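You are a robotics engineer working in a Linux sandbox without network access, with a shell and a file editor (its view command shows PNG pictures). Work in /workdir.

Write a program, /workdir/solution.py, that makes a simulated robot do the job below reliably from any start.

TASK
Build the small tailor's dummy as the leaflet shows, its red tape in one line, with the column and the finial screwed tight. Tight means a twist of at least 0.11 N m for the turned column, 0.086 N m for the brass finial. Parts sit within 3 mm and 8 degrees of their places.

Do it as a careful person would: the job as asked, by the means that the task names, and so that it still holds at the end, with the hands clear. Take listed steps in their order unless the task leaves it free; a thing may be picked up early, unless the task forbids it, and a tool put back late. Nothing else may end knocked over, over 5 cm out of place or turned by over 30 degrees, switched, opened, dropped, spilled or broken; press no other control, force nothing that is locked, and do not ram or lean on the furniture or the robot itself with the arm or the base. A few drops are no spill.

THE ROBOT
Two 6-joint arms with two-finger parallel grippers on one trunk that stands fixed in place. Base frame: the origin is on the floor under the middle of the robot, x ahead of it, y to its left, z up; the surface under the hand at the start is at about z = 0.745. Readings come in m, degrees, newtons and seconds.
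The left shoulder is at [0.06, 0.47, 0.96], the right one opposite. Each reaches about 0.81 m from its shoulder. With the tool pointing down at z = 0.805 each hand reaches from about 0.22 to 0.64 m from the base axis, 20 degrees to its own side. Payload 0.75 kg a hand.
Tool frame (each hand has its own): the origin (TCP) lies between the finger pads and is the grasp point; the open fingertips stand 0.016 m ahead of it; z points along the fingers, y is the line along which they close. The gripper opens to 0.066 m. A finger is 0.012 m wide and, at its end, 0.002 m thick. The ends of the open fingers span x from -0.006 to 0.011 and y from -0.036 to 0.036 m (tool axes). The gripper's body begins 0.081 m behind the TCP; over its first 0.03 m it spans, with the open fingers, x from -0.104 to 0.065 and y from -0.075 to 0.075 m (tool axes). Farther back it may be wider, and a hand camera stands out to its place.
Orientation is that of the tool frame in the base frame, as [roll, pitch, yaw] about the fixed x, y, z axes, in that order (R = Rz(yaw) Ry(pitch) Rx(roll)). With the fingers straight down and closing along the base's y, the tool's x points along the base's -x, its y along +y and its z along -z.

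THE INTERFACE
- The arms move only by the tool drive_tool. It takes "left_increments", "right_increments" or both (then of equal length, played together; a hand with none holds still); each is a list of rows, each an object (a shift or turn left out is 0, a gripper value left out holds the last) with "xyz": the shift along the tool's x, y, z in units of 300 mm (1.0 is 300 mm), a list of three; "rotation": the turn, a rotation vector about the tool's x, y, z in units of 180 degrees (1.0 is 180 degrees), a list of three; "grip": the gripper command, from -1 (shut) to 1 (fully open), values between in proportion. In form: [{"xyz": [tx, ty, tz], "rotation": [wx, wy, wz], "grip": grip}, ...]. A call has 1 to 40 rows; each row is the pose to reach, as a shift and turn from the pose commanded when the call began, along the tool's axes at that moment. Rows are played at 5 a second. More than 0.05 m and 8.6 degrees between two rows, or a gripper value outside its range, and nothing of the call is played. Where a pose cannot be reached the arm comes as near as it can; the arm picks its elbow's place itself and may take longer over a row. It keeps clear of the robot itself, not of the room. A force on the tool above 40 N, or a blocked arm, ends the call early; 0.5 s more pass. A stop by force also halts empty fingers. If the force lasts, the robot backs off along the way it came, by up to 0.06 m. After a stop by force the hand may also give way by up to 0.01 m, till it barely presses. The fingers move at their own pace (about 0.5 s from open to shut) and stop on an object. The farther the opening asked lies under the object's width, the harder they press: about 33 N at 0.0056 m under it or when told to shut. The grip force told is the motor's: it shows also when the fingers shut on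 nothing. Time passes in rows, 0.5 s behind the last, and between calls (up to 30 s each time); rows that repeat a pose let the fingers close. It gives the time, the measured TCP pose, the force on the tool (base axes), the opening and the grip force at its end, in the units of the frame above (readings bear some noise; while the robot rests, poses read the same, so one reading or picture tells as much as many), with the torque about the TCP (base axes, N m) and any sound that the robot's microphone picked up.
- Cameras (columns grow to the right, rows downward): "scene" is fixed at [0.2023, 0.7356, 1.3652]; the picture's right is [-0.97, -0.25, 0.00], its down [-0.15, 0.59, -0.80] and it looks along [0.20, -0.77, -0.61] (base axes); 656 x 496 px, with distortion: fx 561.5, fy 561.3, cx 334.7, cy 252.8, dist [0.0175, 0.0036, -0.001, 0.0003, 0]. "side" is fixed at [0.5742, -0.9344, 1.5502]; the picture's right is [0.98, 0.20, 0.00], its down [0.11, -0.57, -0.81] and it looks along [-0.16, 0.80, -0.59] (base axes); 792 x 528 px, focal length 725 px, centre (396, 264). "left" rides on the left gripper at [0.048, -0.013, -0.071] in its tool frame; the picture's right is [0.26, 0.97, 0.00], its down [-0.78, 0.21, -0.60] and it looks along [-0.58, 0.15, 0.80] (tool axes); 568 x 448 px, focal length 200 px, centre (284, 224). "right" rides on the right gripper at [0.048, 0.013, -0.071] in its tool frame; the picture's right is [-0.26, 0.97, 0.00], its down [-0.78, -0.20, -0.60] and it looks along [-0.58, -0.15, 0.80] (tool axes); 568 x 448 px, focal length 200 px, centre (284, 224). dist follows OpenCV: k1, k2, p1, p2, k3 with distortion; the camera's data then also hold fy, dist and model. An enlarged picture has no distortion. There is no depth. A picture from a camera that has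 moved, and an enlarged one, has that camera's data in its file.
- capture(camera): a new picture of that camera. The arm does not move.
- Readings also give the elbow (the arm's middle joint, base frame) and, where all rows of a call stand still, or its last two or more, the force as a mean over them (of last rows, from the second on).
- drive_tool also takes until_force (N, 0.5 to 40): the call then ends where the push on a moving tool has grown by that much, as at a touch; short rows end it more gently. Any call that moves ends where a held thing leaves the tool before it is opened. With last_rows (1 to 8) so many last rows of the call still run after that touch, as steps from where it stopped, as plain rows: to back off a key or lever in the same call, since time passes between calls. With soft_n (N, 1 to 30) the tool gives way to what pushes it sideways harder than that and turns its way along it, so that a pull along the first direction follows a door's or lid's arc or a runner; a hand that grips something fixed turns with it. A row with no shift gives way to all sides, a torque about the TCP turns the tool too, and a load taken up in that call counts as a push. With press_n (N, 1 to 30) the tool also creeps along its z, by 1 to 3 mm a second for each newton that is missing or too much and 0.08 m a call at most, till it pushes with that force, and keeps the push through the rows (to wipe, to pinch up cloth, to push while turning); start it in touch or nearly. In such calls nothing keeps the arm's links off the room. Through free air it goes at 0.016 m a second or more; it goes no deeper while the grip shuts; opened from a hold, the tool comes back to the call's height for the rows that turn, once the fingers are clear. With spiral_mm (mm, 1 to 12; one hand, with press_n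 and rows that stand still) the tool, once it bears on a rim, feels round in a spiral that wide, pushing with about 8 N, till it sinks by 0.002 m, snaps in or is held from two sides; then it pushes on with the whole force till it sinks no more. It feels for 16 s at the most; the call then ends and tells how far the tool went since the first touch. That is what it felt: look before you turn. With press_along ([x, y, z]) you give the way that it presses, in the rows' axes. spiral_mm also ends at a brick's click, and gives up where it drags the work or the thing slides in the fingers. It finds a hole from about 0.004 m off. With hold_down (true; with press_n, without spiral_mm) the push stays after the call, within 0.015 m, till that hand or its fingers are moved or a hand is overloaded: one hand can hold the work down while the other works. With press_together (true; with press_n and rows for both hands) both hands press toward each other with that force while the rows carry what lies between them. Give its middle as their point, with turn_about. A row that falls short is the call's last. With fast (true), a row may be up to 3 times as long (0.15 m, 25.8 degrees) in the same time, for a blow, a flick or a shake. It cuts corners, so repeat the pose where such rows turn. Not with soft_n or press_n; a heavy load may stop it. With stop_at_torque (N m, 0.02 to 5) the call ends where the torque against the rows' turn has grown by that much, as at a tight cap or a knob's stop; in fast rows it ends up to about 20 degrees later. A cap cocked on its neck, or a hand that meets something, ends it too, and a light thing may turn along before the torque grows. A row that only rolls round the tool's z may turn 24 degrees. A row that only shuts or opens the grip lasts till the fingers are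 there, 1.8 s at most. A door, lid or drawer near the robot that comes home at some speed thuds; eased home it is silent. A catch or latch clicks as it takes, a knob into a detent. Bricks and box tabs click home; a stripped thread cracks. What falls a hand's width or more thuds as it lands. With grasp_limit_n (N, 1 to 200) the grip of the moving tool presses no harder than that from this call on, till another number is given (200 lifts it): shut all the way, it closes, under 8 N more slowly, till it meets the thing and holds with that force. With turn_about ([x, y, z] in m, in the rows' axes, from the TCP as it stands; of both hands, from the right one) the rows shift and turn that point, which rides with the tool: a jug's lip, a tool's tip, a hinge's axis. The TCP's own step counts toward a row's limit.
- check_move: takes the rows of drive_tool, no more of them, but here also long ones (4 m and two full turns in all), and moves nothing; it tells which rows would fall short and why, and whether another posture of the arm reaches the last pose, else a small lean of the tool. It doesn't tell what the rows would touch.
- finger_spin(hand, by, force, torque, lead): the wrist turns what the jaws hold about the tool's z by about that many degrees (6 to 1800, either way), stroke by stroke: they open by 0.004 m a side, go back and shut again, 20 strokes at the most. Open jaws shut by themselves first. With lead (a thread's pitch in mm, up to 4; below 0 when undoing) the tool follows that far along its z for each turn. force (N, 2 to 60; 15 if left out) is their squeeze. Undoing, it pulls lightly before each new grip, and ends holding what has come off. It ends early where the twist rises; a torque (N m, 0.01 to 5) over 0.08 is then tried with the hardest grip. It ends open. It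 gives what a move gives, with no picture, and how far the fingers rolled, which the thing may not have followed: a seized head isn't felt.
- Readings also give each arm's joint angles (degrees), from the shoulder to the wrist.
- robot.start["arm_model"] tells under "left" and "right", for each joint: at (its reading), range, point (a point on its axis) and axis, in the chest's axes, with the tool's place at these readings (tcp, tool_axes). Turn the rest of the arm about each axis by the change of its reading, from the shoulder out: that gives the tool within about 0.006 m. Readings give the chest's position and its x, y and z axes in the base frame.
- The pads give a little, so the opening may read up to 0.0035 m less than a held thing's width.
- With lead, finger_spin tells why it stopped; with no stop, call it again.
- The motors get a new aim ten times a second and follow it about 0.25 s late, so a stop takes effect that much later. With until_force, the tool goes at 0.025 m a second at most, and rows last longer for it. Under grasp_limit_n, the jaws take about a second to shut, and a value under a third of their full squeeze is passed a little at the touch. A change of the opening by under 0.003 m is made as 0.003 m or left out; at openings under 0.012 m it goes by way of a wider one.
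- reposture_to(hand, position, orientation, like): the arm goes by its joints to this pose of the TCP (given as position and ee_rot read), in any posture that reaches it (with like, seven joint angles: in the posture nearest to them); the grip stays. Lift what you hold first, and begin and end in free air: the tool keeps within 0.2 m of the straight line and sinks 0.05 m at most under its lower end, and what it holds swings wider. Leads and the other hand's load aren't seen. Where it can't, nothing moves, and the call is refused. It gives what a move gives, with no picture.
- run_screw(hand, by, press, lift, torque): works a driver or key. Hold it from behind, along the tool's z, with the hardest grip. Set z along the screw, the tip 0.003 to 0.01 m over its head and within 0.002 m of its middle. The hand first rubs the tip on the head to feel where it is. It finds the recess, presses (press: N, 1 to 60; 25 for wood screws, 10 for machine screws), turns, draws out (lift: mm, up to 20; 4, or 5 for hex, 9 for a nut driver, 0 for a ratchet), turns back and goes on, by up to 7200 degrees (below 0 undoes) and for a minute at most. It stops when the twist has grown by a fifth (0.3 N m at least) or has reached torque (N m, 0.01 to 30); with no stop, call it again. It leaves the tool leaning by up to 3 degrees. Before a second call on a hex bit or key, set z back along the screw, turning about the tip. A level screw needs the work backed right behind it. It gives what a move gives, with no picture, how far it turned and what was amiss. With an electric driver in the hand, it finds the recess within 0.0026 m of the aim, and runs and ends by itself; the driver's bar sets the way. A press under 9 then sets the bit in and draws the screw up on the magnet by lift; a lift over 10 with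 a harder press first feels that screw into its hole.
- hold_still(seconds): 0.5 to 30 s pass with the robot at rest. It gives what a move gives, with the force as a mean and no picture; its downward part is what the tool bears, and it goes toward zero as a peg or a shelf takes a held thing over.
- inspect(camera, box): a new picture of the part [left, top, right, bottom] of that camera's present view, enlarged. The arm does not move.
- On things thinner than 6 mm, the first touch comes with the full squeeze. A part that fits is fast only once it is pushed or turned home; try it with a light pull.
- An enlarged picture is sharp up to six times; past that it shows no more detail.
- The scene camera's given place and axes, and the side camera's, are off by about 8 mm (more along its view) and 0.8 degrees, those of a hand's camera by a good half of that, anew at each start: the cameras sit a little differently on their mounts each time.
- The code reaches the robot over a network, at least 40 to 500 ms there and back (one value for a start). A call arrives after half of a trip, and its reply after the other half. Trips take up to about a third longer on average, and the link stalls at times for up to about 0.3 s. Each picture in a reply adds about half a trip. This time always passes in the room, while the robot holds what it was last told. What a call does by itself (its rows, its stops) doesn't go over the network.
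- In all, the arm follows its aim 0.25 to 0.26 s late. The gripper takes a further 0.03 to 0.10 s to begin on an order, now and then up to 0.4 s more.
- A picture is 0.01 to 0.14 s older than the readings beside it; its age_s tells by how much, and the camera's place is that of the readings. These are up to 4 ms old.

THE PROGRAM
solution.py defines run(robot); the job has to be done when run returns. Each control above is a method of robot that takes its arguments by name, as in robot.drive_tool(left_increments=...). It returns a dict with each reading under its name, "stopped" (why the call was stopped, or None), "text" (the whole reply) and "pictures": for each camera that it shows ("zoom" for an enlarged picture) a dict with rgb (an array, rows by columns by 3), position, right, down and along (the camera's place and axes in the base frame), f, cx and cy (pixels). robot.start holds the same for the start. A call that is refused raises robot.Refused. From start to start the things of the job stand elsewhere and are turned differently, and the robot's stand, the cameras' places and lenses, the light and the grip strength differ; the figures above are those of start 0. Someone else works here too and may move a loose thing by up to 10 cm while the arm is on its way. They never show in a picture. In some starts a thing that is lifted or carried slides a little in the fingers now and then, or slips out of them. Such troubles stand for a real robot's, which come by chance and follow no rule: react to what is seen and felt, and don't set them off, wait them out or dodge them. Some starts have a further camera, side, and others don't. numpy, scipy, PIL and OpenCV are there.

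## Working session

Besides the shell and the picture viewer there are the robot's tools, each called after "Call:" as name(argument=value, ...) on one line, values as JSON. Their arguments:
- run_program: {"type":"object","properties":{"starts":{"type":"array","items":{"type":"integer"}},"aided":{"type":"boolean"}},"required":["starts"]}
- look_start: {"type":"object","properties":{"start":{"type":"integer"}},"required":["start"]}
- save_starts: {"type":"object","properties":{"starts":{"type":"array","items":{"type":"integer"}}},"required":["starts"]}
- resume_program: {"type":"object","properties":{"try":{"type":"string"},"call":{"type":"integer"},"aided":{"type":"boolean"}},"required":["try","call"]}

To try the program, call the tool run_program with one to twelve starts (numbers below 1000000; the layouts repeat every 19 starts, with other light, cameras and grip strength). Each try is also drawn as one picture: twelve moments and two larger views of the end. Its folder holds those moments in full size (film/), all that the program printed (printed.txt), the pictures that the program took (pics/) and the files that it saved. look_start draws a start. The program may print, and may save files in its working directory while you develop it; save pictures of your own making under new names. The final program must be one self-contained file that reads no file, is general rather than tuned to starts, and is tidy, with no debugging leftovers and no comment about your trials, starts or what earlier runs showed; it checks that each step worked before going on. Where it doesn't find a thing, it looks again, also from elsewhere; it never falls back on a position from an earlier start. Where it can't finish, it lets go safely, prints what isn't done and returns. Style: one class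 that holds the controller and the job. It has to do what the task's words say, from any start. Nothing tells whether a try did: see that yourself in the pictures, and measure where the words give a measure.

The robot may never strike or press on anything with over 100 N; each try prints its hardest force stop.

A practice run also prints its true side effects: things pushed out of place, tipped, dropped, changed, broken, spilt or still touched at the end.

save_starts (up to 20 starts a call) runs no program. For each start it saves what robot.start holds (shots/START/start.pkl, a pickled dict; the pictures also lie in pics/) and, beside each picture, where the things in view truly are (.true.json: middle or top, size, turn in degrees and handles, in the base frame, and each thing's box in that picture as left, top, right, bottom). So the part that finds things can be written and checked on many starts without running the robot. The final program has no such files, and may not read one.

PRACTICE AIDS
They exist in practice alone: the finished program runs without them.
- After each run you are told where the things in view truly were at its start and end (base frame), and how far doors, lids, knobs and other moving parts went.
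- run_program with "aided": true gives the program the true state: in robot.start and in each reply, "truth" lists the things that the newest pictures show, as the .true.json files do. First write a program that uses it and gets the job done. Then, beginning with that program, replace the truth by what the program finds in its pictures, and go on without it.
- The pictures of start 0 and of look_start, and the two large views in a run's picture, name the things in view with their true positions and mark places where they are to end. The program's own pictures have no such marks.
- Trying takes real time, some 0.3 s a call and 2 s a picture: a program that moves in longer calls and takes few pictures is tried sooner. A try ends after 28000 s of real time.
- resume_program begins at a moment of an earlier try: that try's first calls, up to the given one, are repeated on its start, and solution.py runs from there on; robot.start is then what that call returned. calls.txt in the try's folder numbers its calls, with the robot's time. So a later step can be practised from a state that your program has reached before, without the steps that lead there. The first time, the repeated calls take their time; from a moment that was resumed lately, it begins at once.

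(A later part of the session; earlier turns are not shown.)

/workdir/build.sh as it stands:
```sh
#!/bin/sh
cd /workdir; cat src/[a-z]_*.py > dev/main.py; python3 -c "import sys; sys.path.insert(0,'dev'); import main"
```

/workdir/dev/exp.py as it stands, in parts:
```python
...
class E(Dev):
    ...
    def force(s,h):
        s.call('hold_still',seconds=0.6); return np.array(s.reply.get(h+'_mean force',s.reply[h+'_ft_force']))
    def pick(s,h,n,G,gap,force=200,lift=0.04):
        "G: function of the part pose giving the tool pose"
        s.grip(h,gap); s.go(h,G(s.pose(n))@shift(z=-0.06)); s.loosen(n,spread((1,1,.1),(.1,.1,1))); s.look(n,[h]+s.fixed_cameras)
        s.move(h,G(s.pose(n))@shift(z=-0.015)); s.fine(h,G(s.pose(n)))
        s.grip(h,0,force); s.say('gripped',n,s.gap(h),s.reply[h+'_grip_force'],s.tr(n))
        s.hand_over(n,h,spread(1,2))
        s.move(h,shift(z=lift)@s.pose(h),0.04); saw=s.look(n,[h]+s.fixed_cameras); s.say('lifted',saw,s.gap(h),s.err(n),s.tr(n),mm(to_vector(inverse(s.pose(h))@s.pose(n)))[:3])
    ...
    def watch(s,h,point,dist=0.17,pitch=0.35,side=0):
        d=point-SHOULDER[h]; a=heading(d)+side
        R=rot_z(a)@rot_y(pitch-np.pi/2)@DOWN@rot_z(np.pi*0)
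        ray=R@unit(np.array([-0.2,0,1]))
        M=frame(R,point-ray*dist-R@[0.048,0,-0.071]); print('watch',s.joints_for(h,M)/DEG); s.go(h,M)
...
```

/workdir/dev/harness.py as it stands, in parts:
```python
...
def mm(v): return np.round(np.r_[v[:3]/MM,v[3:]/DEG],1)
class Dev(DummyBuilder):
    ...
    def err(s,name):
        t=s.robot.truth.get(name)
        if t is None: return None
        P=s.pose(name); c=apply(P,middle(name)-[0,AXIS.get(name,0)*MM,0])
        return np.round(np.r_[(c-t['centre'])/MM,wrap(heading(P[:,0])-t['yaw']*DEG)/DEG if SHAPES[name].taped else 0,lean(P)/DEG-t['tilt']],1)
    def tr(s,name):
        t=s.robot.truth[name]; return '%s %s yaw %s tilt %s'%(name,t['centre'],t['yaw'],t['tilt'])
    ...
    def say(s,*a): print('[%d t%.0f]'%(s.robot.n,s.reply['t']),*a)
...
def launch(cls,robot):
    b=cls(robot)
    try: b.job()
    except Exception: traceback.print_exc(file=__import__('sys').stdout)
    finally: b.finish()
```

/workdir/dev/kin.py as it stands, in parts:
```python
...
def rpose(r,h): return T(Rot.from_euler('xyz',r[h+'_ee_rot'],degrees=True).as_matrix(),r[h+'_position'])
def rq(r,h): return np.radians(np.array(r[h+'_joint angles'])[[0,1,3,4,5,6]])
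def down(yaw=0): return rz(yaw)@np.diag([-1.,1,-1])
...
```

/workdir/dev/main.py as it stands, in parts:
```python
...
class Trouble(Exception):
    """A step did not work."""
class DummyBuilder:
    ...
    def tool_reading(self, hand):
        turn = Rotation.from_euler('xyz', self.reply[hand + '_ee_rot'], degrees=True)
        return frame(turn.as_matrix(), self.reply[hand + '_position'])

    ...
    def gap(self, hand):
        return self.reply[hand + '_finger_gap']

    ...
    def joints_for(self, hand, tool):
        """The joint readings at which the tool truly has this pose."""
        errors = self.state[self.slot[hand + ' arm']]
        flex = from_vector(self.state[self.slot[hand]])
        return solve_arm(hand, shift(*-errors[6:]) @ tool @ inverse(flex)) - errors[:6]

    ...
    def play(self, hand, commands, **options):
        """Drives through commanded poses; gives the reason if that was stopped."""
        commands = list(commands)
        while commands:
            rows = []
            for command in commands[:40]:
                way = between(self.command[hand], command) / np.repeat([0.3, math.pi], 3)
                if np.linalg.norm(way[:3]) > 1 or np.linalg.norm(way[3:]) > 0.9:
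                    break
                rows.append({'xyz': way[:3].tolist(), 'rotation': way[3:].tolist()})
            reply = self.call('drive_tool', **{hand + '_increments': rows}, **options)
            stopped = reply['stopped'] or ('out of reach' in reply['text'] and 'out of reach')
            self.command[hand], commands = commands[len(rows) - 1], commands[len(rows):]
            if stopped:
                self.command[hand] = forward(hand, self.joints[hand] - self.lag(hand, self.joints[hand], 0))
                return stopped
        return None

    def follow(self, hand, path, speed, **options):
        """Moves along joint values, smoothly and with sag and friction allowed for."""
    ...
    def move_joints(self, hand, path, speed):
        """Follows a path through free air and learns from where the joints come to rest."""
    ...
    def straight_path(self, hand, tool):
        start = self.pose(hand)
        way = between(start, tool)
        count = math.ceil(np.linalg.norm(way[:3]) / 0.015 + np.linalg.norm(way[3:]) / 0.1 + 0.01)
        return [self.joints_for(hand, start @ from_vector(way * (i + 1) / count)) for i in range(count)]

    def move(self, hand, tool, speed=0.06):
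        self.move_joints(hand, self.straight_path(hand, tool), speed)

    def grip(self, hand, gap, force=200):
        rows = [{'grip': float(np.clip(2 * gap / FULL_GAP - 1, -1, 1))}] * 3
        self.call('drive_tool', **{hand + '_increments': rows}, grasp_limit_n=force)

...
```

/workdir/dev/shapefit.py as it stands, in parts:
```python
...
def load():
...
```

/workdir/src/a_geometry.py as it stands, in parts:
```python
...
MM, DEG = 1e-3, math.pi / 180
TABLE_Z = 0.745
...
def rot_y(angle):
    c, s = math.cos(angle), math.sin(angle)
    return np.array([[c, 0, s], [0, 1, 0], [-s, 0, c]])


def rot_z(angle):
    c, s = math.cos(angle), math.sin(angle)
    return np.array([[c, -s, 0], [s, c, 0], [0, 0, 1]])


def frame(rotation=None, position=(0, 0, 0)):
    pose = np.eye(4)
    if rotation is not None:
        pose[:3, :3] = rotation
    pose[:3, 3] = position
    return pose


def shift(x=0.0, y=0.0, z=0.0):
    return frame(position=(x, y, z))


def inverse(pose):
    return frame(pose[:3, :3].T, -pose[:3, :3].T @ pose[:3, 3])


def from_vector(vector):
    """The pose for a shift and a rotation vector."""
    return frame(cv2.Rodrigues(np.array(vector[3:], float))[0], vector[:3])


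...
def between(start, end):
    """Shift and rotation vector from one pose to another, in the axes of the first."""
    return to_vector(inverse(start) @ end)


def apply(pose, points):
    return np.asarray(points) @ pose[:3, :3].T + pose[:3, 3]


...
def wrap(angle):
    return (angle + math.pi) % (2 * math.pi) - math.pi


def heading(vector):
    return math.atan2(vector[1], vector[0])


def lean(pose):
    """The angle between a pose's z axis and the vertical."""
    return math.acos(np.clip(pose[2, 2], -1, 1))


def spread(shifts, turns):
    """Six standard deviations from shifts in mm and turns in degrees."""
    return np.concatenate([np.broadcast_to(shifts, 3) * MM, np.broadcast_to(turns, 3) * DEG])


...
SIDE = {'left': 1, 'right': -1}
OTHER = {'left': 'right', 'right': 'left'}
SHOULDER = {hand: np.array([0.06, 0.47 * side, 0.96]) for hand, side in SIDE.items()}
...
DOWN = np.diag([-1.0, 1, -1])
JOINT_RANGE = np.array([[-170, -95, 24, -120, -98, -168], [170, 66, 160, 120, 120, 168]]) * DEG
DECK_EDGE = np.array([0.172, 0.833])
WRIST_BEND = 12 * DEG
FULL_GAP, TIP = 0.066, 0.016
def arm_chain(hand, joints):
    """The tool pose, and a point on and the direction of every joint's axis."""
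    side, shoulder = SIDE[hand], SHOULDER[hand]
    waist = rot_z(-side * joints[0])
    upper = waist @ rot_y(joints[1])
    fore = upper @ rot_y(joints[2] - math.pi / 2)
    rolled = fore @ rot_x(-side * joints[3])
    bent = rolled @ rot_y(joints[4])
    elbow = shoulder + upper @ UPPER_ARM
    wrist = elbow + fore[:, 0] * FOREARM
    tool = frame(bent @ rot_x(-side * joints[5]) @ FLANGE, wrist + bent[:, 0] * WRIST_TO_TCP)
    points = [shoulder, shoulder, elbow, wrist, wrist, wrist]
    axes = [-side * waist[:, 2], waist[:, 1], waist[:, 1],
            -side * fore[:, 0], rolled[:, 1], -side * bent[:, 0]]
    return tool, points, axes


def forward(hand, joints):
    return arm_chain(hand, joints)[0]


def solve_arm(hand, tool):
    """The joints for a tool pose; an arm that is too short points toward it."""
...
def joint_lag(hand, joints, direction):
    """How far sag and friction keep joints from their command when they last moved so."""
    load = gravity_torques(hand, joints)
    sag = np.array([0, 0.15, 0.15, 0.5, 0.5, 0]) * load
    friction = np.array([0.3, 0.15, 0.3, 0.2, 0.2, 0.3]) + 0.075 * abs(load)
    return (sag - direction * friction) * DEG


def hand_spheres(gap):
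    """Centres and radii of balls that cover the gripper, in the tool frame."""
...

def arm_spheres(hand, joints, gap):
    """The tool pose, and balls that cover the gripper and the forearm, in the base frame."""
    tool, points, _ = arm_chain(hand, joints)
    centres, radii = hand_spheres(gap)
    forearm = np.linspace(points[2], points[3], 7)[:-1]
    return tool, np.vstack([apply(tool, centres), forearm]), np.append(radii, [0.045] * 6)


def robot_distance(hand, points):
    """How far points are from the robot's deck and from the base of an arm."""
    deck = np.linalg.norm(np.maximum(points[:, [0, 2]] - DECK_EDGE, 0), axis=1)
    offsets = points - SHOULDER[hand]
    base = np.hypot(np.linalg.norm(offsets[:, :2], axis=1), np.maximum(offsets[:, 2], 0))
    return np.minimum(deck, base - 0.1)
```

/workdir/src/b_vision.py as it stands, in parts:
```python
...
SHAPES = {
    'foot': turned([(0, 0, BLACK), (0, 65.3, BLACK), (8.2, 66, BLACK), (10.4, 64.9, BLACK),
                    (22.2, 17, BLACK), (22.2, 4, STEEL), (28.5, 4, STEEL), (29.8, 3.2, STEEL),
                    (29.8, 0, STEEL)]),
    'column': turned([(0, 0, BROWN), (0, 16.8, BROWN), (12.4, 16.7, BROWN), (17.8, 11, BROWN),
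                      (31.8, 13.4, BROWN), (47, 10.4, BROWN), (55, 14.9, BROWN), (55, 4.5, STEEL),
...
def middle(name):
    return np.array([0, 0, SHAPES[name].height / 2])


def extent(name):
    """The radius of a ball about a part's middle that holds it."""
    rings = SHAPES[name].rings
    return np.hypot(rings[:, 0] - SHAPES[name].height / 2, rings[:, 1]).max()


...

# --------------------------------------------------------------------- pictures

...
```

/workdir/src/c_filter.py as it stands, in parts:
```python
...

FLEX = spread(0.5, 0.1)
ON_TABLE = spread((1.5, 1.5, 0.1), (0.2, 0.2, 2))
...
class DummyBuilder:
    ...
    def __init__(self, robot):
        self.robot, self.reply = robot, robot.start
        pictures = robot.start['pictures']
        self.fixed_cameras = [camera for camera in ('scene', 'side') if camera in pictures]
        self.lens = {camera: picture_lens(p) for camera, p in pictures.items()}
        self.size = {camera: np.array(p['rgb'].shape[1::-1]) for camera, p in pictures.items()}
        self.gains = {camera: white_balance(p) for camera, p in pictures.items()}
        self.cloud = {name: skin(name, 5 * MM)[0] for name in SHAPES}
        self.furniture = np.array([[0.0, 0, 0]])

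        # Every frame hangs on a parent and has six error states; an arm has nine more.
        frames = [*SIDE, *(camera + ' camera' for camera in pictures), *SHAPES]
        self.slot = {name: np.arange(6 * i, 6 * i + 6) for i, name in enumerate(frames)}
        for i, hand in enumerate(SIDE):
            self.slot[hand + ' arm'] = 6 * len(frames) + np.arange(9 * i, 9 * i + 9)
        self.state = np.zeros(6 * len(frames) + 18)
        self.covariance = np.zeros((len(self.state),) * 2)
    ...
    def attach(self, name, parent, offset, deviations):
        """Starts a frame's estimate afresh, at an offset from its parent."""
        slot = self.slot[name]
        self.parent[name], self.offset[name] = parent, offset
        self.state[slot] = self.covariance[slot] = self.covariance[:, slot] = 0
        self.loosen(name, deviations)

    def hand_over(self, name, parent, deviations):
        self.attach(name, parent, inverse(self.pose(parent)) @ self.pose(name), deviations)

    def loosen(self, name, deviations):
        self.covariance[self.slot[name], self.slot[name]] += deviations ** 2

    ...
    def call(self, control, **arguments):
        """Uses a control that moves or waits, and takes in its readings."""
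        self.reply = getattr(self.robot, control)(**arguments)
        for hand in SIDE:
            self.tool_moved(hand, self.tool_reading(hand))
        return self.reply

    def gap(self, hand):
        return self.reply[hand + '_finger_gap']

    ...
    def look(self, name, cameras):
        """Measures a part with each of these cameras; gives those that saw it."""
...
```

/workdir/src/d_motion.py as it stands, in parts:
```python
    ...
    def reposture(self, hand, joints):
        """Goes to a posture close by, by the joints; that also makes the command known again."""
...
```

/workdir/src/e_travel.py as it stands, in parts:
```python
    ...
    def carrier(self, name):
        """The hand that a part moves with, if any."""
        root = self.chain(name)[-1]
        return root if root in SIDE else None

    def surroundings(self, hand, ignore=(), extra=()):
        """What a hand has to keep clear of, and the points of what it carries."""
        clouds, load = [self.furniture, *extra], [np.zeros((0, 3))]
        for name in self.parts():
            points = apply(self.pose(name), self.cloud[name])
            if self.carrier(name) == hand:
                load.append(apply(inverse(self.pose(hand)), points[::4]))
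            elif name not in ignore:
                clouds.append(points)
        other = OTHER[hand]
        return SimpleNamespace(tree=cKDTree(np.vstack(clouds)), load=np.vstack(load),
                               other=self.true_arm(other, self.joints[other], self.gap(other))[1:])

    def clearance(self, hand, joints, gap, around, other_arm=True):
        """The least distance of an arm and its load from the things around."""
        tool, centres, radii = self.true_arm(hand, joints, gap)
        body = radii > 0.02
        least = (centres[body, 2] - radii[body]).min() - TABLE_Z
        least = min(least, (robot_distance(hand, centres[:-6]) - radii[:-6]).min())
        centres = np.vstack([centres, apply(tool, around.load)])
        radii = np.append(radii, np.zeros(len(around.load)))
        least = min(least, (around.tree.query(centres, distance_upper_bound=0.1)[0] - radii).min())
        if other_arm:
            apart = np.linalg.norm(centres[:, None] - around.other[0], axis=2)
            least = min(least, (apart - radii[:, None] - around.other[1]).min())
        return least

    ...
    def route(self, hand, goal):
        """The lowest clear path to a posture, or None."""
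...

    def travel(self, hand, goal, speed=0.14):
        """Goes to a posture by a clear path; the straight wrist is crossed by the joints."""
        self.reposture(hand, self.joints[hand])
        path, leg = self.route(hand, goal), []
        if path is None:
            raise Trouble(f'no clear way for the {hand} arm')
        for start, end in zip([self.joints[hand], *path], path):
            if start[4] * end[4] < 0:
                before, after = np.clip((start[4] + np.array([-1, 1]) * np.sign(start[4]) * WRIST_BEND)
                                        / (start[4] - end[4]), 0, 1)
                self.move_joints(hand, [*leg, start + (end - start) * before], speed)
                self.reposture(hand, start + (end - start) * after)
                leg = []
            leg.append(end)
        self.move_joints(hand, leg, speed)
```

View /workdir/v/a.png

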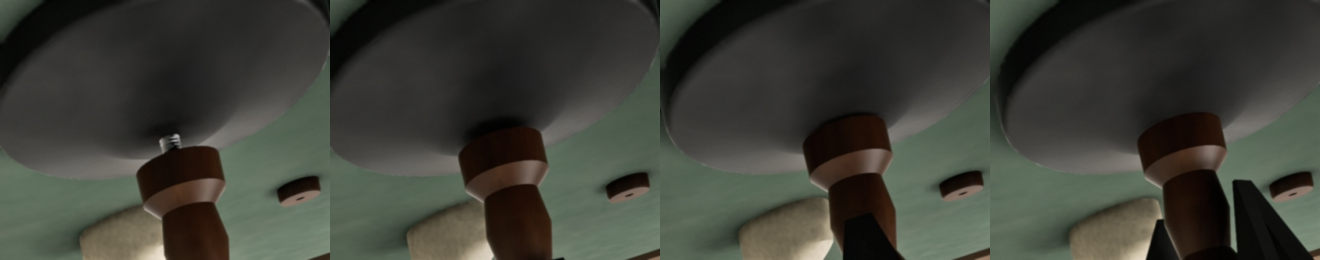

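```bash
cd /workdir; python3 - <<'E'
s=open('src/a_geometry.py').read()
a=s.index("def arm_spheres"); b=s.index("def robot_distance")
s=s[:a]+'''def arm_spheres(hand, joints, gap):
    """The tool pose, and balls that cover the gripper and then the arm, in the base frame."""
    tool, points, _ = arm_chain(hand, joints)
    centres, radii = hand_spheres(gap)
    links = np.vstack([np.linspace(points[1], points[2], 5)[2:],
                       np.linspace(points[2], points[3], 7)[1:-1]])
    return tool, np.vstack([apply(tool, centres), links]), np.append(radii, [0.045] * ARM_BALLS)


'''+s[b:]
s=s.replace("WRIST_BEND = 12","ARM_BALLS = 8\nWRIST_BEND = 12")
open('src/a_geometry.py','w').write(s)
s=open('src/e_travel.py').read()
s=s.replace("(robot_distance(hand, centres[:-6]) - radii[:-6]).min()","(robot_distance(hand, centres) - radii)[:-ARM_BALLS].min()")
s=s.replace("""            if self.carrier(name) == hand:
                load.append(apply(inverse(self.pose(hand)), points[::4]))
            elif name not in ignore:
                clouds.append(points)
""","""            if name in ignore:
                continue
            if self.carrier(name) == hand:
                load.append(apply(inverse(self.pose(hand)), points[::4]))
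            else:
                clouds.append(points)
""")
s=s.replace("""            least = min(least, (apart - radii[:, None] - around.other[1]).min())""","""            least = min(least, (apart - radii[:, None] - around.other[1]).min() - 0.015)""")
open('src/e_travel.py','w').write(s)
s=open('src/b_vision.py').read()
s=s.replace("# --------------------------------------------------------------------- pictures",'''# ----------------------------------------------------------------------- grasps

# Per part, in mm: the height at which the pads take it, how far the fingertips
# reach below that, and its width there across y and, for a tenon, across x.
HOLDS = {'foot': (26.7, 3.2, 8), 'column': (55, 11, 30), 'collar': (5.7, 4.2, 42),
         'hip': (50.5, 4.2, 13, 24), 'waist': (45.5, 4.2, 13, 24), 'chest': (42.5, 4.2, 13, 24),
         'shoulder': (48.5, 4.2, 9, 14), 'neck': (15, 8, 28), 'disc': (5.6, 4.1, 31),
         'finial': (13, 8, 24)}
LYING_HOLDS = {'column': (32, 10, 27)}
PITCH = {'column': 1.25 * MM, 'finial': 1.0 * MM}
PAD = np.array([(3 + side * (9 - z / 5), 0, z) for z in range(-14, 17, 2)
                for side in np.linspace(-1, 1, 7)]) * MM


def upright(pose):
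    return lean(pose) < 20 * DEG


def grasps(name, pose, tilts):
    """Ways to take a resting part with the jaws level, each as a tool pose in its frame."""
    if upright(pose):
        height, depth, *widths = np.array(HOLDS[name]) * MM
        quarters = range(4) if len(widths) == 2 else (0, 2)
        turns = ([(heading(pose[:, 0]) + k * math.pi / 2, widths[k % 2]) for k in quarters]
                 if SHAPES[name].taped else [(k * math.pi / 8, widths[0]) for k in range(16)])
    else:
        height, depth, width = np.array(LYING_HOLDS[name]) * MM
        turns = [(heading(pose[:, 2]) + k * math.pi, width) for k in (0, 1)]
    for tilt, (yaw, width) in itertools.product(tilts, turns):
        axes = rot_z(yaw) @ rot_y(tilt * DEG) @ DOWN
        pad = PAD @ axes.T
        lowest = pad[:, 2].min()
        touch = np.append(pad[pad[:, 2] < lowest + 2 * depth, :2].mean(0), lowest + depth)
        if name in PITCH and tilt == 0:
            touch[:2] = 0
        tool = frame(axes, apply(pose, [0, 0, height]) - touch)
        yield SimpleNamespace(tool=inverse(pose) @ tool, width=width, tilt=tilt,
                              opening=min(width + 0.018, FULL_GAP))


# --------------------------------------------------------------------- pictures''')
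open('src/b_vision.py','w').write(s)
E
cat > src/f_plan.py <<'E'
    # ---- planning

    def ease(self, hand, tool, gap, around):
        """How well a hand can go straight in to a pose: None if not at all, else up to 1."""
        poses = [tool, tool @ shift(z=-BACK_OFF), shift(z=LIFT) @ tool]
        postures = np.array([self.joints_for(hand, pose) for pose in poses])
        if not all(map(in_range, postures)) or np.ptp(postures, axis=0).max() > 0.6:
            return None
        room = min(self.clearance(hand, joints, gap, around, other_arm=False) for joints in postures)
        if room < 3 * MM:
            return None
        slack = np.minimum(postures - JOINT_RANGE[0], JOINT_RANGE[1] - postures).min()
        bend = abs(postures[:, 4]).min() - WRIST_BEND
        return min(room / 0.02, slack / 0.25, bend / 0.2, 1) - 0.08 * abs(postures[0, [3, 5]]).sum()

    def good_grasps(self, hand, name, pose, around, tilts=TILTS):
        """The grasps that a hand can make, the best first."""
        rated = []
        for grasp in grasps(name, pose, tilts):
            ease = self.ease(hand, pose @ grasp.tool, grasp.opening, around)
            if ease is not None:
                crosswise = grasp.width > HOLDS[name][2] * MM + MM
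                rated.append((ease - abs(grasp.tilt) / 50 - 0.3 * crosswise, grasp))
        return [grasp for _, grasp in sorted(rated, key=lambda pair: -pair[0])]

    def tower_cloud(self, name):
        """Points of the dummy as it will stand when this part's turn has come."""
        below = ORDER[:ORDER.index(name)]
        top = sum(SEAT[part] for part in below) + SHAPES[below[-1]].height
        angle, z = np.mgrid[0:2 * math.pi:0.35, 0.08:top:0.008].reshape(2, -1)
        radius = np.where(z > 0.255, 0.018, 0.046)
        return self.pose('foot')[:3, 3] + np.column_stack([radius * np.cos(angle),
                                                           radius * np.sin(angle), z])

    def is_ready(self, name, pose, around):
        """Whether the building hand can take a part from straight above."""
        return upright(pose) and any(
            self.ease(self.builder, pose @ grasp.tool, grasp.opening, around) is not None
            for grasp in grasps(name, pose, [0]))

    def free_spots(self, name, radius):
        """Places on the table with room for a part, the roomiest and handiest first."""
        spots = np.mgrid[0.25:0.51:0.02, -0.3:0.61:0.02].reshape(2, -1).T
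        around = self.surroundings(self.builder, ignore=[name]).tree.data
        room = cKDTree(around[around[:, 2] < TABLE_Z + 0.11, :2]).query(spots)[0] - radius
        reach = np.linalg.norm(spots - SHOULDER[self.builder][:2], axis=1)
        cost = (np.maximum(abs(reach - 0.41) - 0.09, 0) + 2 * np.maximum(0.04 - room, 0)
                + 0.15 * np.linalg.norm(spots - self.pose(name)[:2, 3], axis=1))
        return [spots[i] for i in np.argsort(cost) if room[i] > 0.016 and reach[i] > 0.27]

    def set_downs(self, hand, name, tool, spot, standing):
        """Poses for a held part at a spot, with the hand coming from its own side."""
        pose = np.eye(4) if standing else shift(*-apply(self.pose(name), middle(name)) * [1, 1, 0]
                                                - [0, 0, TABLE_Z]) @ self.pose(name)
        axes = (pose @ tool)[:3, :3]
        if axes[2, 2] > -0.45:
            return
        pointing = pose[:3, 2] * -1 if not standing else axes[:, 2] if axes[2, 2] > -0.98 else -axes[:, 0]
        outward = heading(spot - SHOULDER[hand][:2]) - heading(pointing)
        for turn in (0, 0.45, -0.45, 0.9, -0.9, 1.5, -1.5):
            yield frame(rot_z(outward + turn), [*spot, TABLE_Z]) @ pose

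    def plan_relay(self, name):
        """A hand, a grasp and a place that bring a part nearer to being ready, or None."""
        pose, builder = self.pose(name), self.builder
        around = self.surroundings(builder, ignore=[name])
        later = self.surroundings(builder, ignore=[name], extra=[self.tower_cloud(name)])
        options = {}
        for hand in (builder, OTHER[builder]):
            for grasp in self.good_grasps(hand, name, pose, around):
                slant = round(grasp.tool[2, 2], 1), round(grasp.tool[2, 0], 1)
                options.setdefault((hand, slant), (hand, grasp))
        reach = np.linalg.norm(pose[:2, 3] - SHOULDER[builder][:2]) if upright(pose) else math.inf
        for aim in ('ready', 'nearer', 'turned'):
            standing = aim != 'turned'
            spots = self.free_spots(name, SHAPES[name].radius if standing else extent(name))
            for spot in spots if standing or not upright(pose) else ():
                if aim == 'ready' and not self.is_ready(name, shift(*spot, TABLE_Z), later):
                    continue
                if aim == 'nearer' and np.linalg.norm(spot - SHOULDER[builder][:2]) > reach - 0.05:
                    continue
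                for hand, grasp in options.values():
                    for place in self.set_downs(hand, name, grasp.tool, spot, standing):
                        if ((self.ease(hand, place @ grasp.tool, grasp.opening, around) or 0) > 0.15
                                and (aim != 'ready' or self.is_ready(name, place, later))):
                            return hand, grasp, place
        return None

E
cat > src/g_handle.py <<'E'
    # ---- handling parts

    def go(self, hand, tool):
        self.travel(hand, self.joints_for(hand, tool))

    def park(self, hand):
        goal = solve_arm(hand, frame(DOWN, SHOULDER[hand] + [0.27, 0.02 * SIDE[hand], 0.02]))
        if abs(goal - self.joints[hand]).max() > 0.1:
            self.travel(hand, goal)

    def settle(self, hand, tool, tolerance=0.7 * MM):
        """Brings the tool to a pose that is close by, as exactly as the joints allow."""
        for _ in range(6):
            self.move(hand, tool, 0.03)
            miss = self.pose(hand)[:3, 3] - tool[:3, 3]
            if np.linalg.norm(miss * [1, 1, 0.7]) < tolerance:
                return

    def tool_for(self, name, pose):
        """The tool pose that gives a held part this pose."""
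        return pose @ inverse(self.pose(name)) @ self.pose(self.parent[name])

    def pick(self, hand, name, grasp):
        self.grip(hand, grasp.opening)
        self.go(hand, self.pose(name) @ grasp.tool @ shift(z=-BACK_OFF))
        self.loosen(name, spread((1, 1, 0.1), (0.1, 0.1, 1)))
        self.look(name, [hand, *self.fixed_cameras])
        self.move(hand, self.pose(name) @ grasp.tool @ shift(z=-0.014))
        self.look(name, [hand])
        self.settle(hand, self.pose(name) @ grasp.tool, MM)
        self.grip(hand, 0)
        self.say('gripped', name, self.gap(hand), grasp.tilt, self.tr(name))
        self.hand_over(name, hand, spread(1, 2.5))
        self.move(hand, shift(z=LIFT) @ self.pose(hand), 0.04)
        saw = self.look(name, [hand, *self.fixed_cameras])
        self.say('lifted', saw, self.gap(hand), self.err(name), self.tr(name))

    def put(self, hand, name, grasp, place):
        self.go(hand, self.tool_for(name, shift(z=LIFT) @ place))
        self.loosen(name, spread(1, 2))
        self.look(name, [hand, *self.fixed_cameras])
        self.move(hand, self.tool_for(name, shift(z=0.006) @ place))
        self.follow(hand, self.straight_path(hand, self.tool_for(name, shift(z=-0.001) @ place)), 0.015)
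        self.grip(hand, grasp.opening)
        self.attach(name, None, place, ON_TABLE)
        self.move(hand, self.pose(hand) @ shift(z=-BACK_OFF))
        saw = self.look(name, [hand, *self.fixed_cameras])
        self.say('put', saw, self.err(name), self.tr(name))

    def bring(self, name):
        """Stands a part where the building hand can take it from above; tells if it is there."""
        for _ in range(4):
            later = self.surroundings(self.builder, ignore=[name], extra=[self.tower_cloud(name)])
            if self.is_ready(name, self.pose(name), later):
                return True
            plan = self.plan_relay(name)
            if plan is None:
                break
            hand, grasp, place = plan
            self.park(OTHER[hand])
            self.pick(hand, name, grasp)
            self.put(hand, name, grasp, place)
        return False

E
python3 - <<'E'
s=open('/workdir/src/c_filter.py').read()
s=s.replace("FLEX = spread","""ORDER = list(SHAPES)
# How far above the underside of the part before it a part sits.
SEAT = {'foot': 0, 'column': 22.2 * MM, 'collar': 55 * MM, 'hip': 10 * MM, 'waist': 45 * MM,
        'chest': 40 * MM, 'shoulder': 37 * MM, 'neck': 43 * MM, 'disc': 22 * MM, 'finial': 9.5 * MM}
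BACK_OFF, LIFT = 0.055, 0.03
TILTS = (0, 15, -15, 30, -30, 42, -42, 54, -54)
FLEX = spread""")
s=s.replace("        self.furniture = ","        self.builder = 'left'\n        self.furniture = ")
open('/workdir/src/c_filter.py','w').write(s)
E
./build.sh
cat > dev/exp2.py <<'E'
from exp import *
class E2(Dev):
    verbose=False
    begin=E.begin; force=E.force; watch=E.watch; snap=E.snap
    def home(s,h): s.park(h)
    def take(s,n):
        assert s.bring(n)
        s.park('right')
        s.pick('left',n,s.good_grasps('left',n,s.pose(n),s.surroundings('left',ignore=[n]),[0])[0])
    def seat(s,n):
        b=ORDER[ORDER.index(n)-1]; B=s.pose(b)@shift(z=SEAT[n])
        if n in('waist','chest','shoulder','neck'): return B
        return frame(rot_z(s.yaw),B[:3,3])
    def over(s,n,yaw=None):
        h='left'; b=ORDER[ORDER.index(n)-1]
        s.yaw=heading(s.pose(n)[:,0])+heading(s.pose('foot')[:3,3]-SHOULDER[h])-heading(-s.pose(h)[:,0]) if yaw is None else yaw
        s.rise={'column':7.6,'collar':25,'hip':15,'disc':16,'finial':6.5}.get(n,10)*MM
        s.go(h,s.tool_for(n,shift(z=s.rise+0.02)@s.seat(n)))
        s.watch('right',s.seat(n)[:3,3],0.25,0.45 if s.seat(n)[2,3]<0.9 else 0.25)
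        s.loosen(n,spread(1,2)); s.loosen(b,spread(.5,.5))
        for m in(n,b): s.say(m,s.look(m,['left','right']+s.fixed_cameras),s.err(m))
        s.settle(h,s.tool_for(n,shift(z=s.rise+0.003)@s.seat(n))); s.look(n,['right']+s.fixed_cameras)
    def down(s,n,zs,off=(0,0),yaw=0):
        h='left'; b=ORDER[ORDER.index(n)-1]
        for i,dz in enumerate(zs):
            G=s.tool_for(n,shift(off[0]*MM,off[1]*MM,dz*MM)@s.seat(n)@frame(rot_z(yaw*DEG)))
            if i==0: s.settle(h,G,0.5*MM)
            else: s.follow(h,s.straight_path(h,G),0.01)
            s.say(dz,mm(between(s.seat(n),s.pose(n))),s.tr(n),s.robot.truth[b]['centre'],s.robot.truth[b]['tilt'],s.reply['left_ft_force'],[l for l in s.reply['text'].split('\n') if 'sound' in l or 'click' in l])
    def release(s,n):
        h='left'; s.grip(h,s.gap(h)+0.015); s.attach(n,None,s.seat(n),spread(1,1.5))
        s.move(h,shift(z=0.05)@s.pose(h)); s.say('released',s.look(n,['left','right']+s.fixed_cameras),s.err(n),s.tr(n),mm(between(s.seat(n),s.pose(n))))
    def roll(s,h,angle,step,dz=0,**o):
        q=s.joints[h]; k=math.ceil(abs(angle)/step)
        C=s.command[h]; rows=[]
        for i in range(1,k+1): rows.append(C@frame(rot_z(angle*i/k*DEG),[0,0,dz*i/k]))
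        return s.play(h,rows,**o)
E
cat > solution.py <<'E'
import sys; sys.path.insert(0,'/workdir/dev')
from exp2 import *
class X(E2):
    def job(s):
        s.begin(); h='left'; n='column'
        s.take(n); s.over(n); s.down(n,[10,7,4.5])
        for k in range(6):
            s.grip(h,0.042); s.hand_over(n,None,spread(.3,.3))
            c=s.pose('foot')[:3,3]+[0,0,0.0222+0.055-0.011+0.016+max(0.005-k*0.00104,0)]
            q=s.joints_for(h,frame(DOWN,c)); q[5]=-150*DEG
            s.move_joints(h,[q],0.11); G=frame(rot_z(heading(-s.pose(h)[:,0]))@DOWN,c); s.settle(h,G,0.6*MM)
            s.grip(h,0,20)
            st=s.roll(h,300,8,0.001,stop_at_torque=0.04)
            s.say(k,st,s.joints[h]/DEG,s.tr(n),s.tr('foot'),s.reply['left_ft_torque'],s.reply['left_ft_force'])
            if st: break
        s.grip(h,0,200)
        for k in range(14):
            s.roll(h,2,1); s.call('hold_still',seconds=0.5)
            s.say(k,round(s.joints[h][5]/DEG,1),round(solve_arm(h,s.command[h])[5]/DEG,1),s.robot.truth[n]['yaw'],s.robot.truth['foot']['yaw'],s.reply['left_ft_torque'],[l for l in s.reply['text'].split('\n') if 'sound' in l or 'crack' in l])
def run(robot): launch(X,robot)
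E
```

```text
(no output)
```

Call:
run_program(starts=[0], aided=true)

```text
start 0: the program ran to its end; ended at 58 s after 42 calls; force stops 0; side effects: none; picture: runs/017_start0/film.png
truly, at the start (base frame, m): dummy foot middle [0.315, 0.116, 0.76], turned -161.0 degrees; brass collar middle [0.348, -0.06, 0.75], turned -157.0 degrees; hip block middle [0.524, 0.104, 0.772], turned 91.0 degrees; waist block middle [0.582, 0.282, 0.77], turned 42.0 degrees; chest block middle [0.441, -0.068, 0.768], turned -179.0 degrees; shoulder block middle [0.437, 0.257, 0.771], turned -163.0 degrees; neck block middle [0.587, -0.198, 0.764], turned 20.0 degrees; neck disc middle [0.331, 0.334, 0.75], turned 170.0 degrees; turned column middle [0.331, -0.236, 0.761], turned 11.0 degrees; brass finial middle [0.448, 0.018, 0.759], turned -146.0 degrees
truly, at the end (base frame, m): dummy foot middle [0.315, 0.116, 0.76], turned -161.0 degrees; brass collar middle [0.348, -0.06, 0.75], turned -157.0 degrees; hip block middle [0.524, 0.104, 0.772], turned 91.0 degrees; waist block middle [0.582, 0.282, 0.77], turned 42.0 degrees; chest block middle [0.441, -0.068, 0.768], turned -179.0 degrees; shoulder block middle [0.437, 0.257, 0.771], turned -163.0 degrees; neck block middle [0.587, -0.198, 0.764], turned 20.0 degrees; neck disc middle [0.331, 0.334, 0.75], turned 170.0 degrees; turned column middle [0.331, -0.236, 0.761], turned 11.0 degrees; brass finial middle [0.448, 0.018, 0.759], turned -146.0 degrees; new rubber middle [0.394, -0.84, 0.765], turned -90.0 degrees; wooden rest middle [0.394, -0.84, 0.753], turned -90.0 degrees; clamp bar middle [0.49, -0.84, 0.751], turned -87.0 degrees
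Traceback (most recent call last):
  File "/workdir/dev/harness.py", line 53, in launch
    try: b.job()
         ~~~~~^^
  File "solution.py", line 6, in job
    s.take(n); s.over(n); s.down(n,[10,7,4.5])
    ~~~~~~^^^
  File "/workdir/dev/exp2.py", line 7, in take
    assert s.bring(n)
           ~~~~~~~^^^
  File "/workdir/dev/main.py", line 1128, in bring
    later = self.surroundings(self.builder, ignore=[name], extra=[self.tower_cloud(name)])
                                                                  ~~~~~~~~~~~~~~~~^^^^^^
  File "/workdir/dev/main.py", line 1017, in tower_cloud
    angle, z = np.mgrid[0:2 * math.pi:0.35, 0.08:top:0.008].reshape(2, -1)
               ~~~~~~~~^^^^^^^^^^^^^^^^^^^^^^^^^^^^^^^^^^^^
ValueError: negative dimensions are not allowed
```

```bash
cd /workdir; cat > last.sh <<'E'
#!/bin/sh
cut -c1-${2:-260} $(ls -d /workdir/runs/* | tail -1)/printed.txt | head -${1:-20}
E
chmod +x last.sh; ./last.sh 16
```

```text
Traceback (most recent call last):
  File "/workdir/dev/harness.py", line 53, in launch
    try: b.job()
         ~~~~~^^
  File "solution.py", line 6, in job
    s.take(n); s.over(n); s.down(n,[10,7,4.5])
    ~~~~~~^^^
  File "/workdir/dev/exp2.py", line 7, in take
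    assert s.bring(n)
           ~~~~~~~^^^
  File "/workdir/dev/main.py", line 1128, in bring
    later = self.surroundings(self.builder, ignore=[name], extra=[self.tower_cloud(name)])
                                                                  ~~~~~~~~~~~~~~~~^^^^^^
  File "/workdir/dev/main.py", line 1017, in tower_cloud
    angle, z = np.mgrid[0:2 * math.pi:0.35, 0.08:top:0.008].reshape(2, -1)
               ~~~~~~~~^^^^^^^^^^^^^^^^^^^^^^^^^^^^^^^^^^^^
```

```bash
cd /workdir; sed -i 's/0.08:top:0.008\]/0.03:max(top, 0.031):0.008]/; s/radius = np.where(z > 0.255, 0.018, 0.046)/radius = np.where((z < 0.085) | (z > 0.255), 0.02, 0.046)/' src/f_plan.py; ./build.sh
cat > dev/fake.py <<'E'
"""Kinematic stand-in for the robot: no pictures, no contact."""
from harness import *
import json,glob,copy
def layout(s):
    th={}
    for f in glob.glob(f'/workdir/shots/{s}/pics/*.true.json'):
        for t in json.load(open(f))['things']: th[t['name']]=t
    return th
class Fake:
    class Refused(Exception): pass
    def __init__(s,n,things=None):
        s.start=pickle.load(open(f'/workdir/shots/{n}/start.pkl','rb')); s.things=things or layout(n); s.start['truth']=list(s.things.values())
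        s.q={h:np.radians(np.array(s.start[h+'_joint angles'])[[0,1,3,4,5,6]]) for h in SIDE}; s.cmd={h:forward(h,s.q[h]) for h in SIDE}; s.gap={h:.066 for h in SIDE}; s.t=0; s.dir={h:np.zeros(6) for h in SIDE}
    def reply(s):
        r={'stopped':None,'text':'','t':s.t}
        for h in SIDE:
            M=forward(h,s.q[h]); r[h+'_position']=M[:3,3].tolist(); r[h+'_ee_rot']=Rotation.from_matrix(M[:3,:3]).as_euler('xyz',degrees=True).tolist()
            r[h+'_finger_gap']=s.gap[h]; r[h+'_ft_force']=[0,0,0]; r[h+'_mean force']=[0,0,0]; r[h+'_ft_torque']=[0,0,0]; r[h+'_grip_force']=0
        return r
    def goto(s,h,M):
        c=solve_arm(h,M); lo=c+joint_lag(h,c,1); hi=c+joint_lag(h,c,-1); s.q[h]=np.clip(s.q[h],lo,hi)
    def drive_tool(s,**k):
        for h in SIDE:
            rows=k.get(h+'_increments')
            if rows is None: continue
            assert 1<=len(rows)<=40
            C=prev=s.cmd[h]
            for row in rows:
                M=C@from_vector(np.r_[np.array(row.get('xyz',[0,0,0]))*.3,np.array(row.get('rotation',[0,0,0]))*np.pi]); w=between(prev,M); prev=M
                if np.linalg.norm(w[:3])>.05 or (np.linalg.norm(w[3:])>8.6*DEG and (np.linalg.norm(w[3:5])>1e-3 or abs(w[5])>24*DEG)): raise s.Refused('row too long %s'%mm(w))
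                s.goto(h,M); s.t+=.2
                if 'grip' in row: s.gap[h]=.033*(row['grip']+1)
            s.cmd[h]=prev
        s.t+=.5; return s.reply()
    def reposture_to(s,hand,position,orientation,like=None):
        s.cmd[hand]=frame(Rotation.from_euler('xyz',orientation,degrees=True).as_matrix(),position); s.goto(hand,s.cmd[hand]); s.t+=1; return s.reply()
    def hold_still(s,seconds): s.t+=seconds; return s.reply()
class Blind:
    def look(s,name,cameras,**k): return list(cameras)
    def look_at_fingers(s,h): return True
    def snap(s,*a): pass
    def finish(s): pass
E
cat > dev/dry.py <<'E'
import sys; sys.path[:0]=['/workdir/dev','/workdir']
from fake import *
import solution
class D(Blind,solution.X): pass
launch(D,Fake(int(sys.argv[1]) if len(sys.argv)>1 else 0))
E
cd /tmp && time python3 /workdir/dev/dry.py 0 | cut -c1-200 | head -20
```

```text
[25 t47] gripped column 0.0 42 column [0.331, -0.236, 0.761] yaw 11.0 tilt 93
[26 t49] lifted ['right', 'scene', 'side'] 0.0 [-0.1  0.1 30.   0.   0. ] column [0.331, -0.236, 0.761] yaw 11.0 tilt 93
[34 t65] put ['right', 'scene', 'side'] [-81. 236.  24.   0. -93.] column [0.331, -0.236, 0.761] yaw 11.0 tilt 93
[45 t84] gripped column 0.0 0 column [0.331, -0.236, 0.761] yaw 11.0 tilt 93
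[46 t86] lifted ['left', 'scene', 'side'] 0.0 [-81.1 236.2  53.8   0.  -93. ] column [0.331, -0.236, 0.761] yaw 11.0 tilt 93
watch [ 66.48  25.59 131.18  -0.   -40.99   0.  ]
[52 t96] column ['left', 'right', 'scene', 'side'] [-16.  352.   73.9   0.  -93. ]
[52 t96] foot ['left', 'right', 'scene', 'side'] [0. 0. 0. 0. 0.]
[54 t99] 10 [-0.2 -0.1 10.1 -0.   0.   0. ] column [0.331, -0.236, 0.761] yaw 11.0 tilt 93 [0.315, 0.116, 0.76] 0 [0, 0, 0] []
[55 t100] 7 [-0. -0.  7. -0.  0.  0.] column [0.331, -0.236, 0.761] yaw 11.0 tilt 93 [0.315, 0.116, 0.76] 0 [0, 0, 0] []
[56 t102] 4.5 [-0.  -0.   4.5 -0.   0.   0. ] column [0.331, -0.236, 0.761] yaw 11.0 tilt 93 [0.315, 0.116, 0.76] 0 [0, 0, 0] []
[62 t119] 0 None [ 54.23  26.71  97.61   0.    55.71 -89.7 ] column [0.331, -0.236, 0.761] yaw 11.0 tilt 93 foot [0.315, 0.116, 0.76] yaw -161.0 tilt 0 [0, 0, 0] [0, 0, 0]
[68 t134] 1 None [ 54.23  26.82  97.61   0.    55.55 -89.7 ] column [0.331, -0.236, 0.761] yaw 11.0 tilt 93 foot [0.315, 0.116, 0.76] yaw -161.0 tilt 0 [0, 0, 0] [0, 0, 0]
[74 t149] 2 None [ 54.23  26.93  97.68   0.    55.39 -89.7 ] column [0.331, -0.236, 0.761] yaw 11.0 tilt 93 foot [0.315, 0.116, 0.76] yaw -161.0 tilt 0 [0, 0, 0] [0, 0, 0]
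[80 t163] 3 None [ 54.23  27.04  97.72   0.    55.24 -89.7 ] column [0.331, -0.236, 0.761] yaw 11.0 tilt 93 foot [0.315, 0.116, 0.76] yaw -161.0 tilt 0 [0, 0, 0] [0, 0, 0]
[86 t178] 4 None [ 54.23  27.15  97.77   0.    55.08 -89.7 ] column [0.331, -0.236, 0.761] yaw 11.0 tilt 93 foot [0.315, 0.116, 0.76] yaw -161.0 tilt 0 [0, 0, 0] [0, 0, 0]
[92 t193] 5 None [ 54.23  27.24  97.77   0.    54.96 -89.7 ] column [0.331, -0.236, 0.761] yaw 11.0 tilt 93 foot [0.315, 0.116, 0.76] yaw -161.0 tilt 0 [0, 0, 0] [0, 0, 0]
[95 t196] 0 -91.7 -92.0 11.0 -161.0 [0, 0, 0] []
[97 t197] 1 -93.7 -94.0 11.0 -161.0 [0, 0, 0] []
[99 t198] 2 -95.7 -96.0 11.0 -161.0 [0, 0, 0] []
real	0m1.112s
user	0m1.263s
sys	0m0.055s
```

```bash
cd /workdir; sed -i 's/q\[5\]=-150\*DEG/q[5]=150*DEG/' solution.py
```

```text
(no output)
```

Call:
run_program(starts=[0], aided=true)

```text
start 0: the program ran to its end; ended at 86 s after 60 calls; force stops 0; side effects: df column is still touched; picture: runs/018_start0/film.png
truly, at the start (base frame, m): dummy foot middle [0.315, 0.116, 0.76], turned -161.0 degrees; brass collar middle [0.348, -0.06, 0.75], turned -157.0 degrees; hip block middle [0.524, 0.104, 0.772], turned 91.0 degrees; waist block middle [0.582, 0.282, 0.77], turned 42.0 degrees; chest block middle [0.441, -0.068, 0.768], turned -179.0 degrees; shoulder block middle [0.437, 0.257, 0.771], turned -163.0 degrees; neck block middle [0.587, -0.198, 0.764], turned 20.0 degrees; neck disc middle [0.331, 0.334, 0.75], turned 170.0 degrees; turned column middle [0.331, -0.236, 0.761], turned 11.0 degrees; brass finial middle [0.448, 0.018, 0.759], turned -146.0 degrees
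truly, at the end (base frame, m): dummy foot middle [0.315, 0.116, 0.76], turned -161.0 degrees; brass collar middle [0.348, -0.06, 0.75], turned -157.0 degrees; hip block middle [0.524, 0.104, 0.772], turned 91.0 degrees; waist block middle [0.582, 0.282, 0.77], turned 42.0 degrees; chest block middle [0.441, -0.068, 0.768], turned -179.0 degrees; shoulder block middle [0.437, 0.257, 0.771], turned -163.0 degrees; neck block middle [0.587, -0.198, 0.764], turned 20.0 degrees; neck disc middle [0.331, 0.334, 0.75], turned 170.0 degrees; turned column middle [0.305, -0.043, 0.843], turned -99.0 degrees; brass finial middle [0.448, 0.018, 0.759], turned -146.0 degrees
[53 t74] gripped column 0.0255 42 column [0.331, -0.237, 0.761] yaw -17.0 tilt 93
[57 t76] lifted ['right'] 0.0255 [-0.2  1.4  0.4  0.  -0.5] column [0.329, -0.238, 0.791] yaw -16.0 tilt 94
Traceback (most recent call last):
  File "/workdir/dev/harness.py", line 53, in launch
    try: b.job()
         ~~~~~^^
  File "solution.py", line 6, in job
    s.take(n); s.over(n); s.down(n,[10,7,4.5])
    ~~~~~~^^^
  File "/workdir/dev/exp2.py", line 7, in take
    assert s.bring(n)
           ~~~~~~~^^^
  File "/workdir/dev/main.py", line 1137, in bring
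    self.put(hand, name, grasp, place)
    ~~~~~~~~^^^^^^^^^^^^^^^^^^^^^^^^^^
  File "/workdir/dev/main.py", line 1114, in put
    self.go(hand, self.tool_for(name, shift(z=LIFT) @ place))
    ~~~~~~~^^^^^^^^^^^^^^^^^^^^^^^^^^^^^^^^^^^^^^^^^^^^^^^^^^
  File "/workdir/dev/main.py", line 1079, in go
    self.travel(hand, self.joints_for(hand, tool))
    ~~~~~~~~~~~^^^^^^^^^^^^^^^^^^^^^^^^^^^^^^^^^^^
  File "/workdir/dev/main.py", line 983, in travel
    self.reposture(hand, start + (end - start) * after)
    ~~~~~~~~~~~~~~^^^^^^^^^^^^^^^^^^^^^^^^^^^^^^^^^^^^^
  File "/workdir/dev/main.py", line 837, in reposture
    self.call('reposture_to', hand=hand, position=command[:3, 3].tolist(),
    ~~~~~~~~~^^^^^^^^^^^^^^^^^^^^^^^^^^^^^^^^^^^^^^^^^^^^^^^^^^^^^^^^^^^^^
  File "/workdir/dev/main.py", line 721, in call
    self.reply = getattr(self.robot, control)(**arguments)
                 ~~~~~~~~~~~~~~~~~~~~~~~~~~~~^^^^^^^^^^^^^
  File "/workdir/dev/harness.py", line 22, in g
    r=f(**k); s.n+=1; s.take(r); s.texts.append((s.n,n,{a:(b if 'increments' not in a else len(b)) for a,b in k.items()},r.get('text'))); return r
Refused: it found no way there; nothing moved
```

```bash
cd /workdir; ./last.sh 16
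```

```text
[53 t74] gripped column 0.0255 42 column [0.331, -0.237, 0.761] yaw -17.0 tilt 93
[57 t76] lifted ['right'] 0.0255 [-0.2  1.4  0.4  0.  -0.5] column [0.329, -0.238, 0.791] yaw -16.0 tilt 94
Traceback (most recent call last):
  File "/workdir/dev/harness.py", line 53, in launch
    try: b.job()
         ~~~~~^^
  File "solution.py", line 6, in job
    s.take(n); s.over(n); s.down(n,[10,7,4.5])
    ~~~~~~^^^
  File "/workdir/dev/exp2.py", line 7, in take
    assert s.bring(n)
           ~~~~~~~^^^
  File "/workdir/dev/main.py", line 1137, in bring
    self.put(hand, name, grasp, place)
    ~~~~~~~~^^^^^^^^^^^^^^^^^^^^^^^^^^
  File "/workdir/dev/main.py", line 1114, in put
```

```bash
cd /workdir; python3 - <<'E'
s=open('src/e_travel.py').read()
a=s.index("    def travel")
s=s[:a]+'''    def travel(self, hand, goal, speed=0.14):
        """Goes to a posture by a clear path."""
        for tries_left in (2, 1, 0):
            start = self.joints[hand].copy()
            if abs(start[4]) < WRIST_BEND / 2:
                start[3:] = goal[3], math.copysign(WRIST_BEND, goal[4]), start[5] + start[3] - goal[3]
            self.reposture(hand, start)
            path = self.route(hand, goal)
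            if path is None:
                raise Trouble(f'no clear way for the {hand} arm')
            try:
                return self.move_joints(hand, path, speed)
            except Trouble as trouble:
                self.say('travel', trouble, self.joints[hand] / DEG)
                if not tries_left:
                    raise

'''
open('src/e_travel.py','w').write(s)
s=open('src/d_motion.py').read()
s=s.replace("""        self.call('reposture_to', hand=hand, position=command[:3, 3].tolist(),
                  orientation=angles.tolist(), like=np.insert(joints / DEG, 2, 0).tolist())
        self.command[hand] = command
""","""        try:
            self.call('reposture_to', hand=hand, position=command[:3, 3].tolist(),
                      orientation=angles.tolist(), like=np.insert(joints / DEG, 2, 0).tolist())
            self.command[hand] = command
        except self.robot.Refused:
            self.say('reposture refused', joints / DEG)
""")
open('src/d_motion.py','w').write(s)
s=open('src/b_vision.py').read()
s=s.replace("LYING_HOLDS = {'column': (32, 10, 27)}","LYING_HOLDS = {'column': (69, 7, 9)}")
open('src/b_vision.py','w').write(s)
s=open('dev/harness.py').read()
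s=s.replace("    except Exception: traceback.print_exc(file=__import__('sys').stdout)","    except Exception as e: print('EXC',repr(e),' < '.join('%s:%d'%(f.name,f.lineno) for f in traceback.extract_tb(e.__traceback__)[::-1][:7]))")
s=s.replace("wrap(heading(P[:,0])-t['yaw']*DEG)/DEG if SHAPES[name].taped else 0","wrap(heading(P[:,0])-t['yaw']*DEG)/DEG if SHAPES[name].taped else wrap(heading(P[:,2])-t['yaw']*DEG)/DEG if t['tilt']>45 else 0")
open('dev/harness.py','w').write(s)
E
./build.sh; cd /tmp; python3 /workdir/dev/dry.py 0 | cut -c1-200 | head -3
```

```text
[25 t47] gripped column 0.0 30 column [0.331, -0.236, 0.761] yaw 11.0 tilt 93
[26 t49] lifted ['right', 'scene', 'side'] 0.0 [-0.2 -0.1 29.9  0.   0. ] column [0.331, -0.236, 0.761] yaw 11.0 tilt 93
[32 t63] put ['right', 'scene', 'side'] [-81. 236.  24. -11. -93.] column [0.331, -0.236, 0.761] yaw 11.0 tilt 93
```

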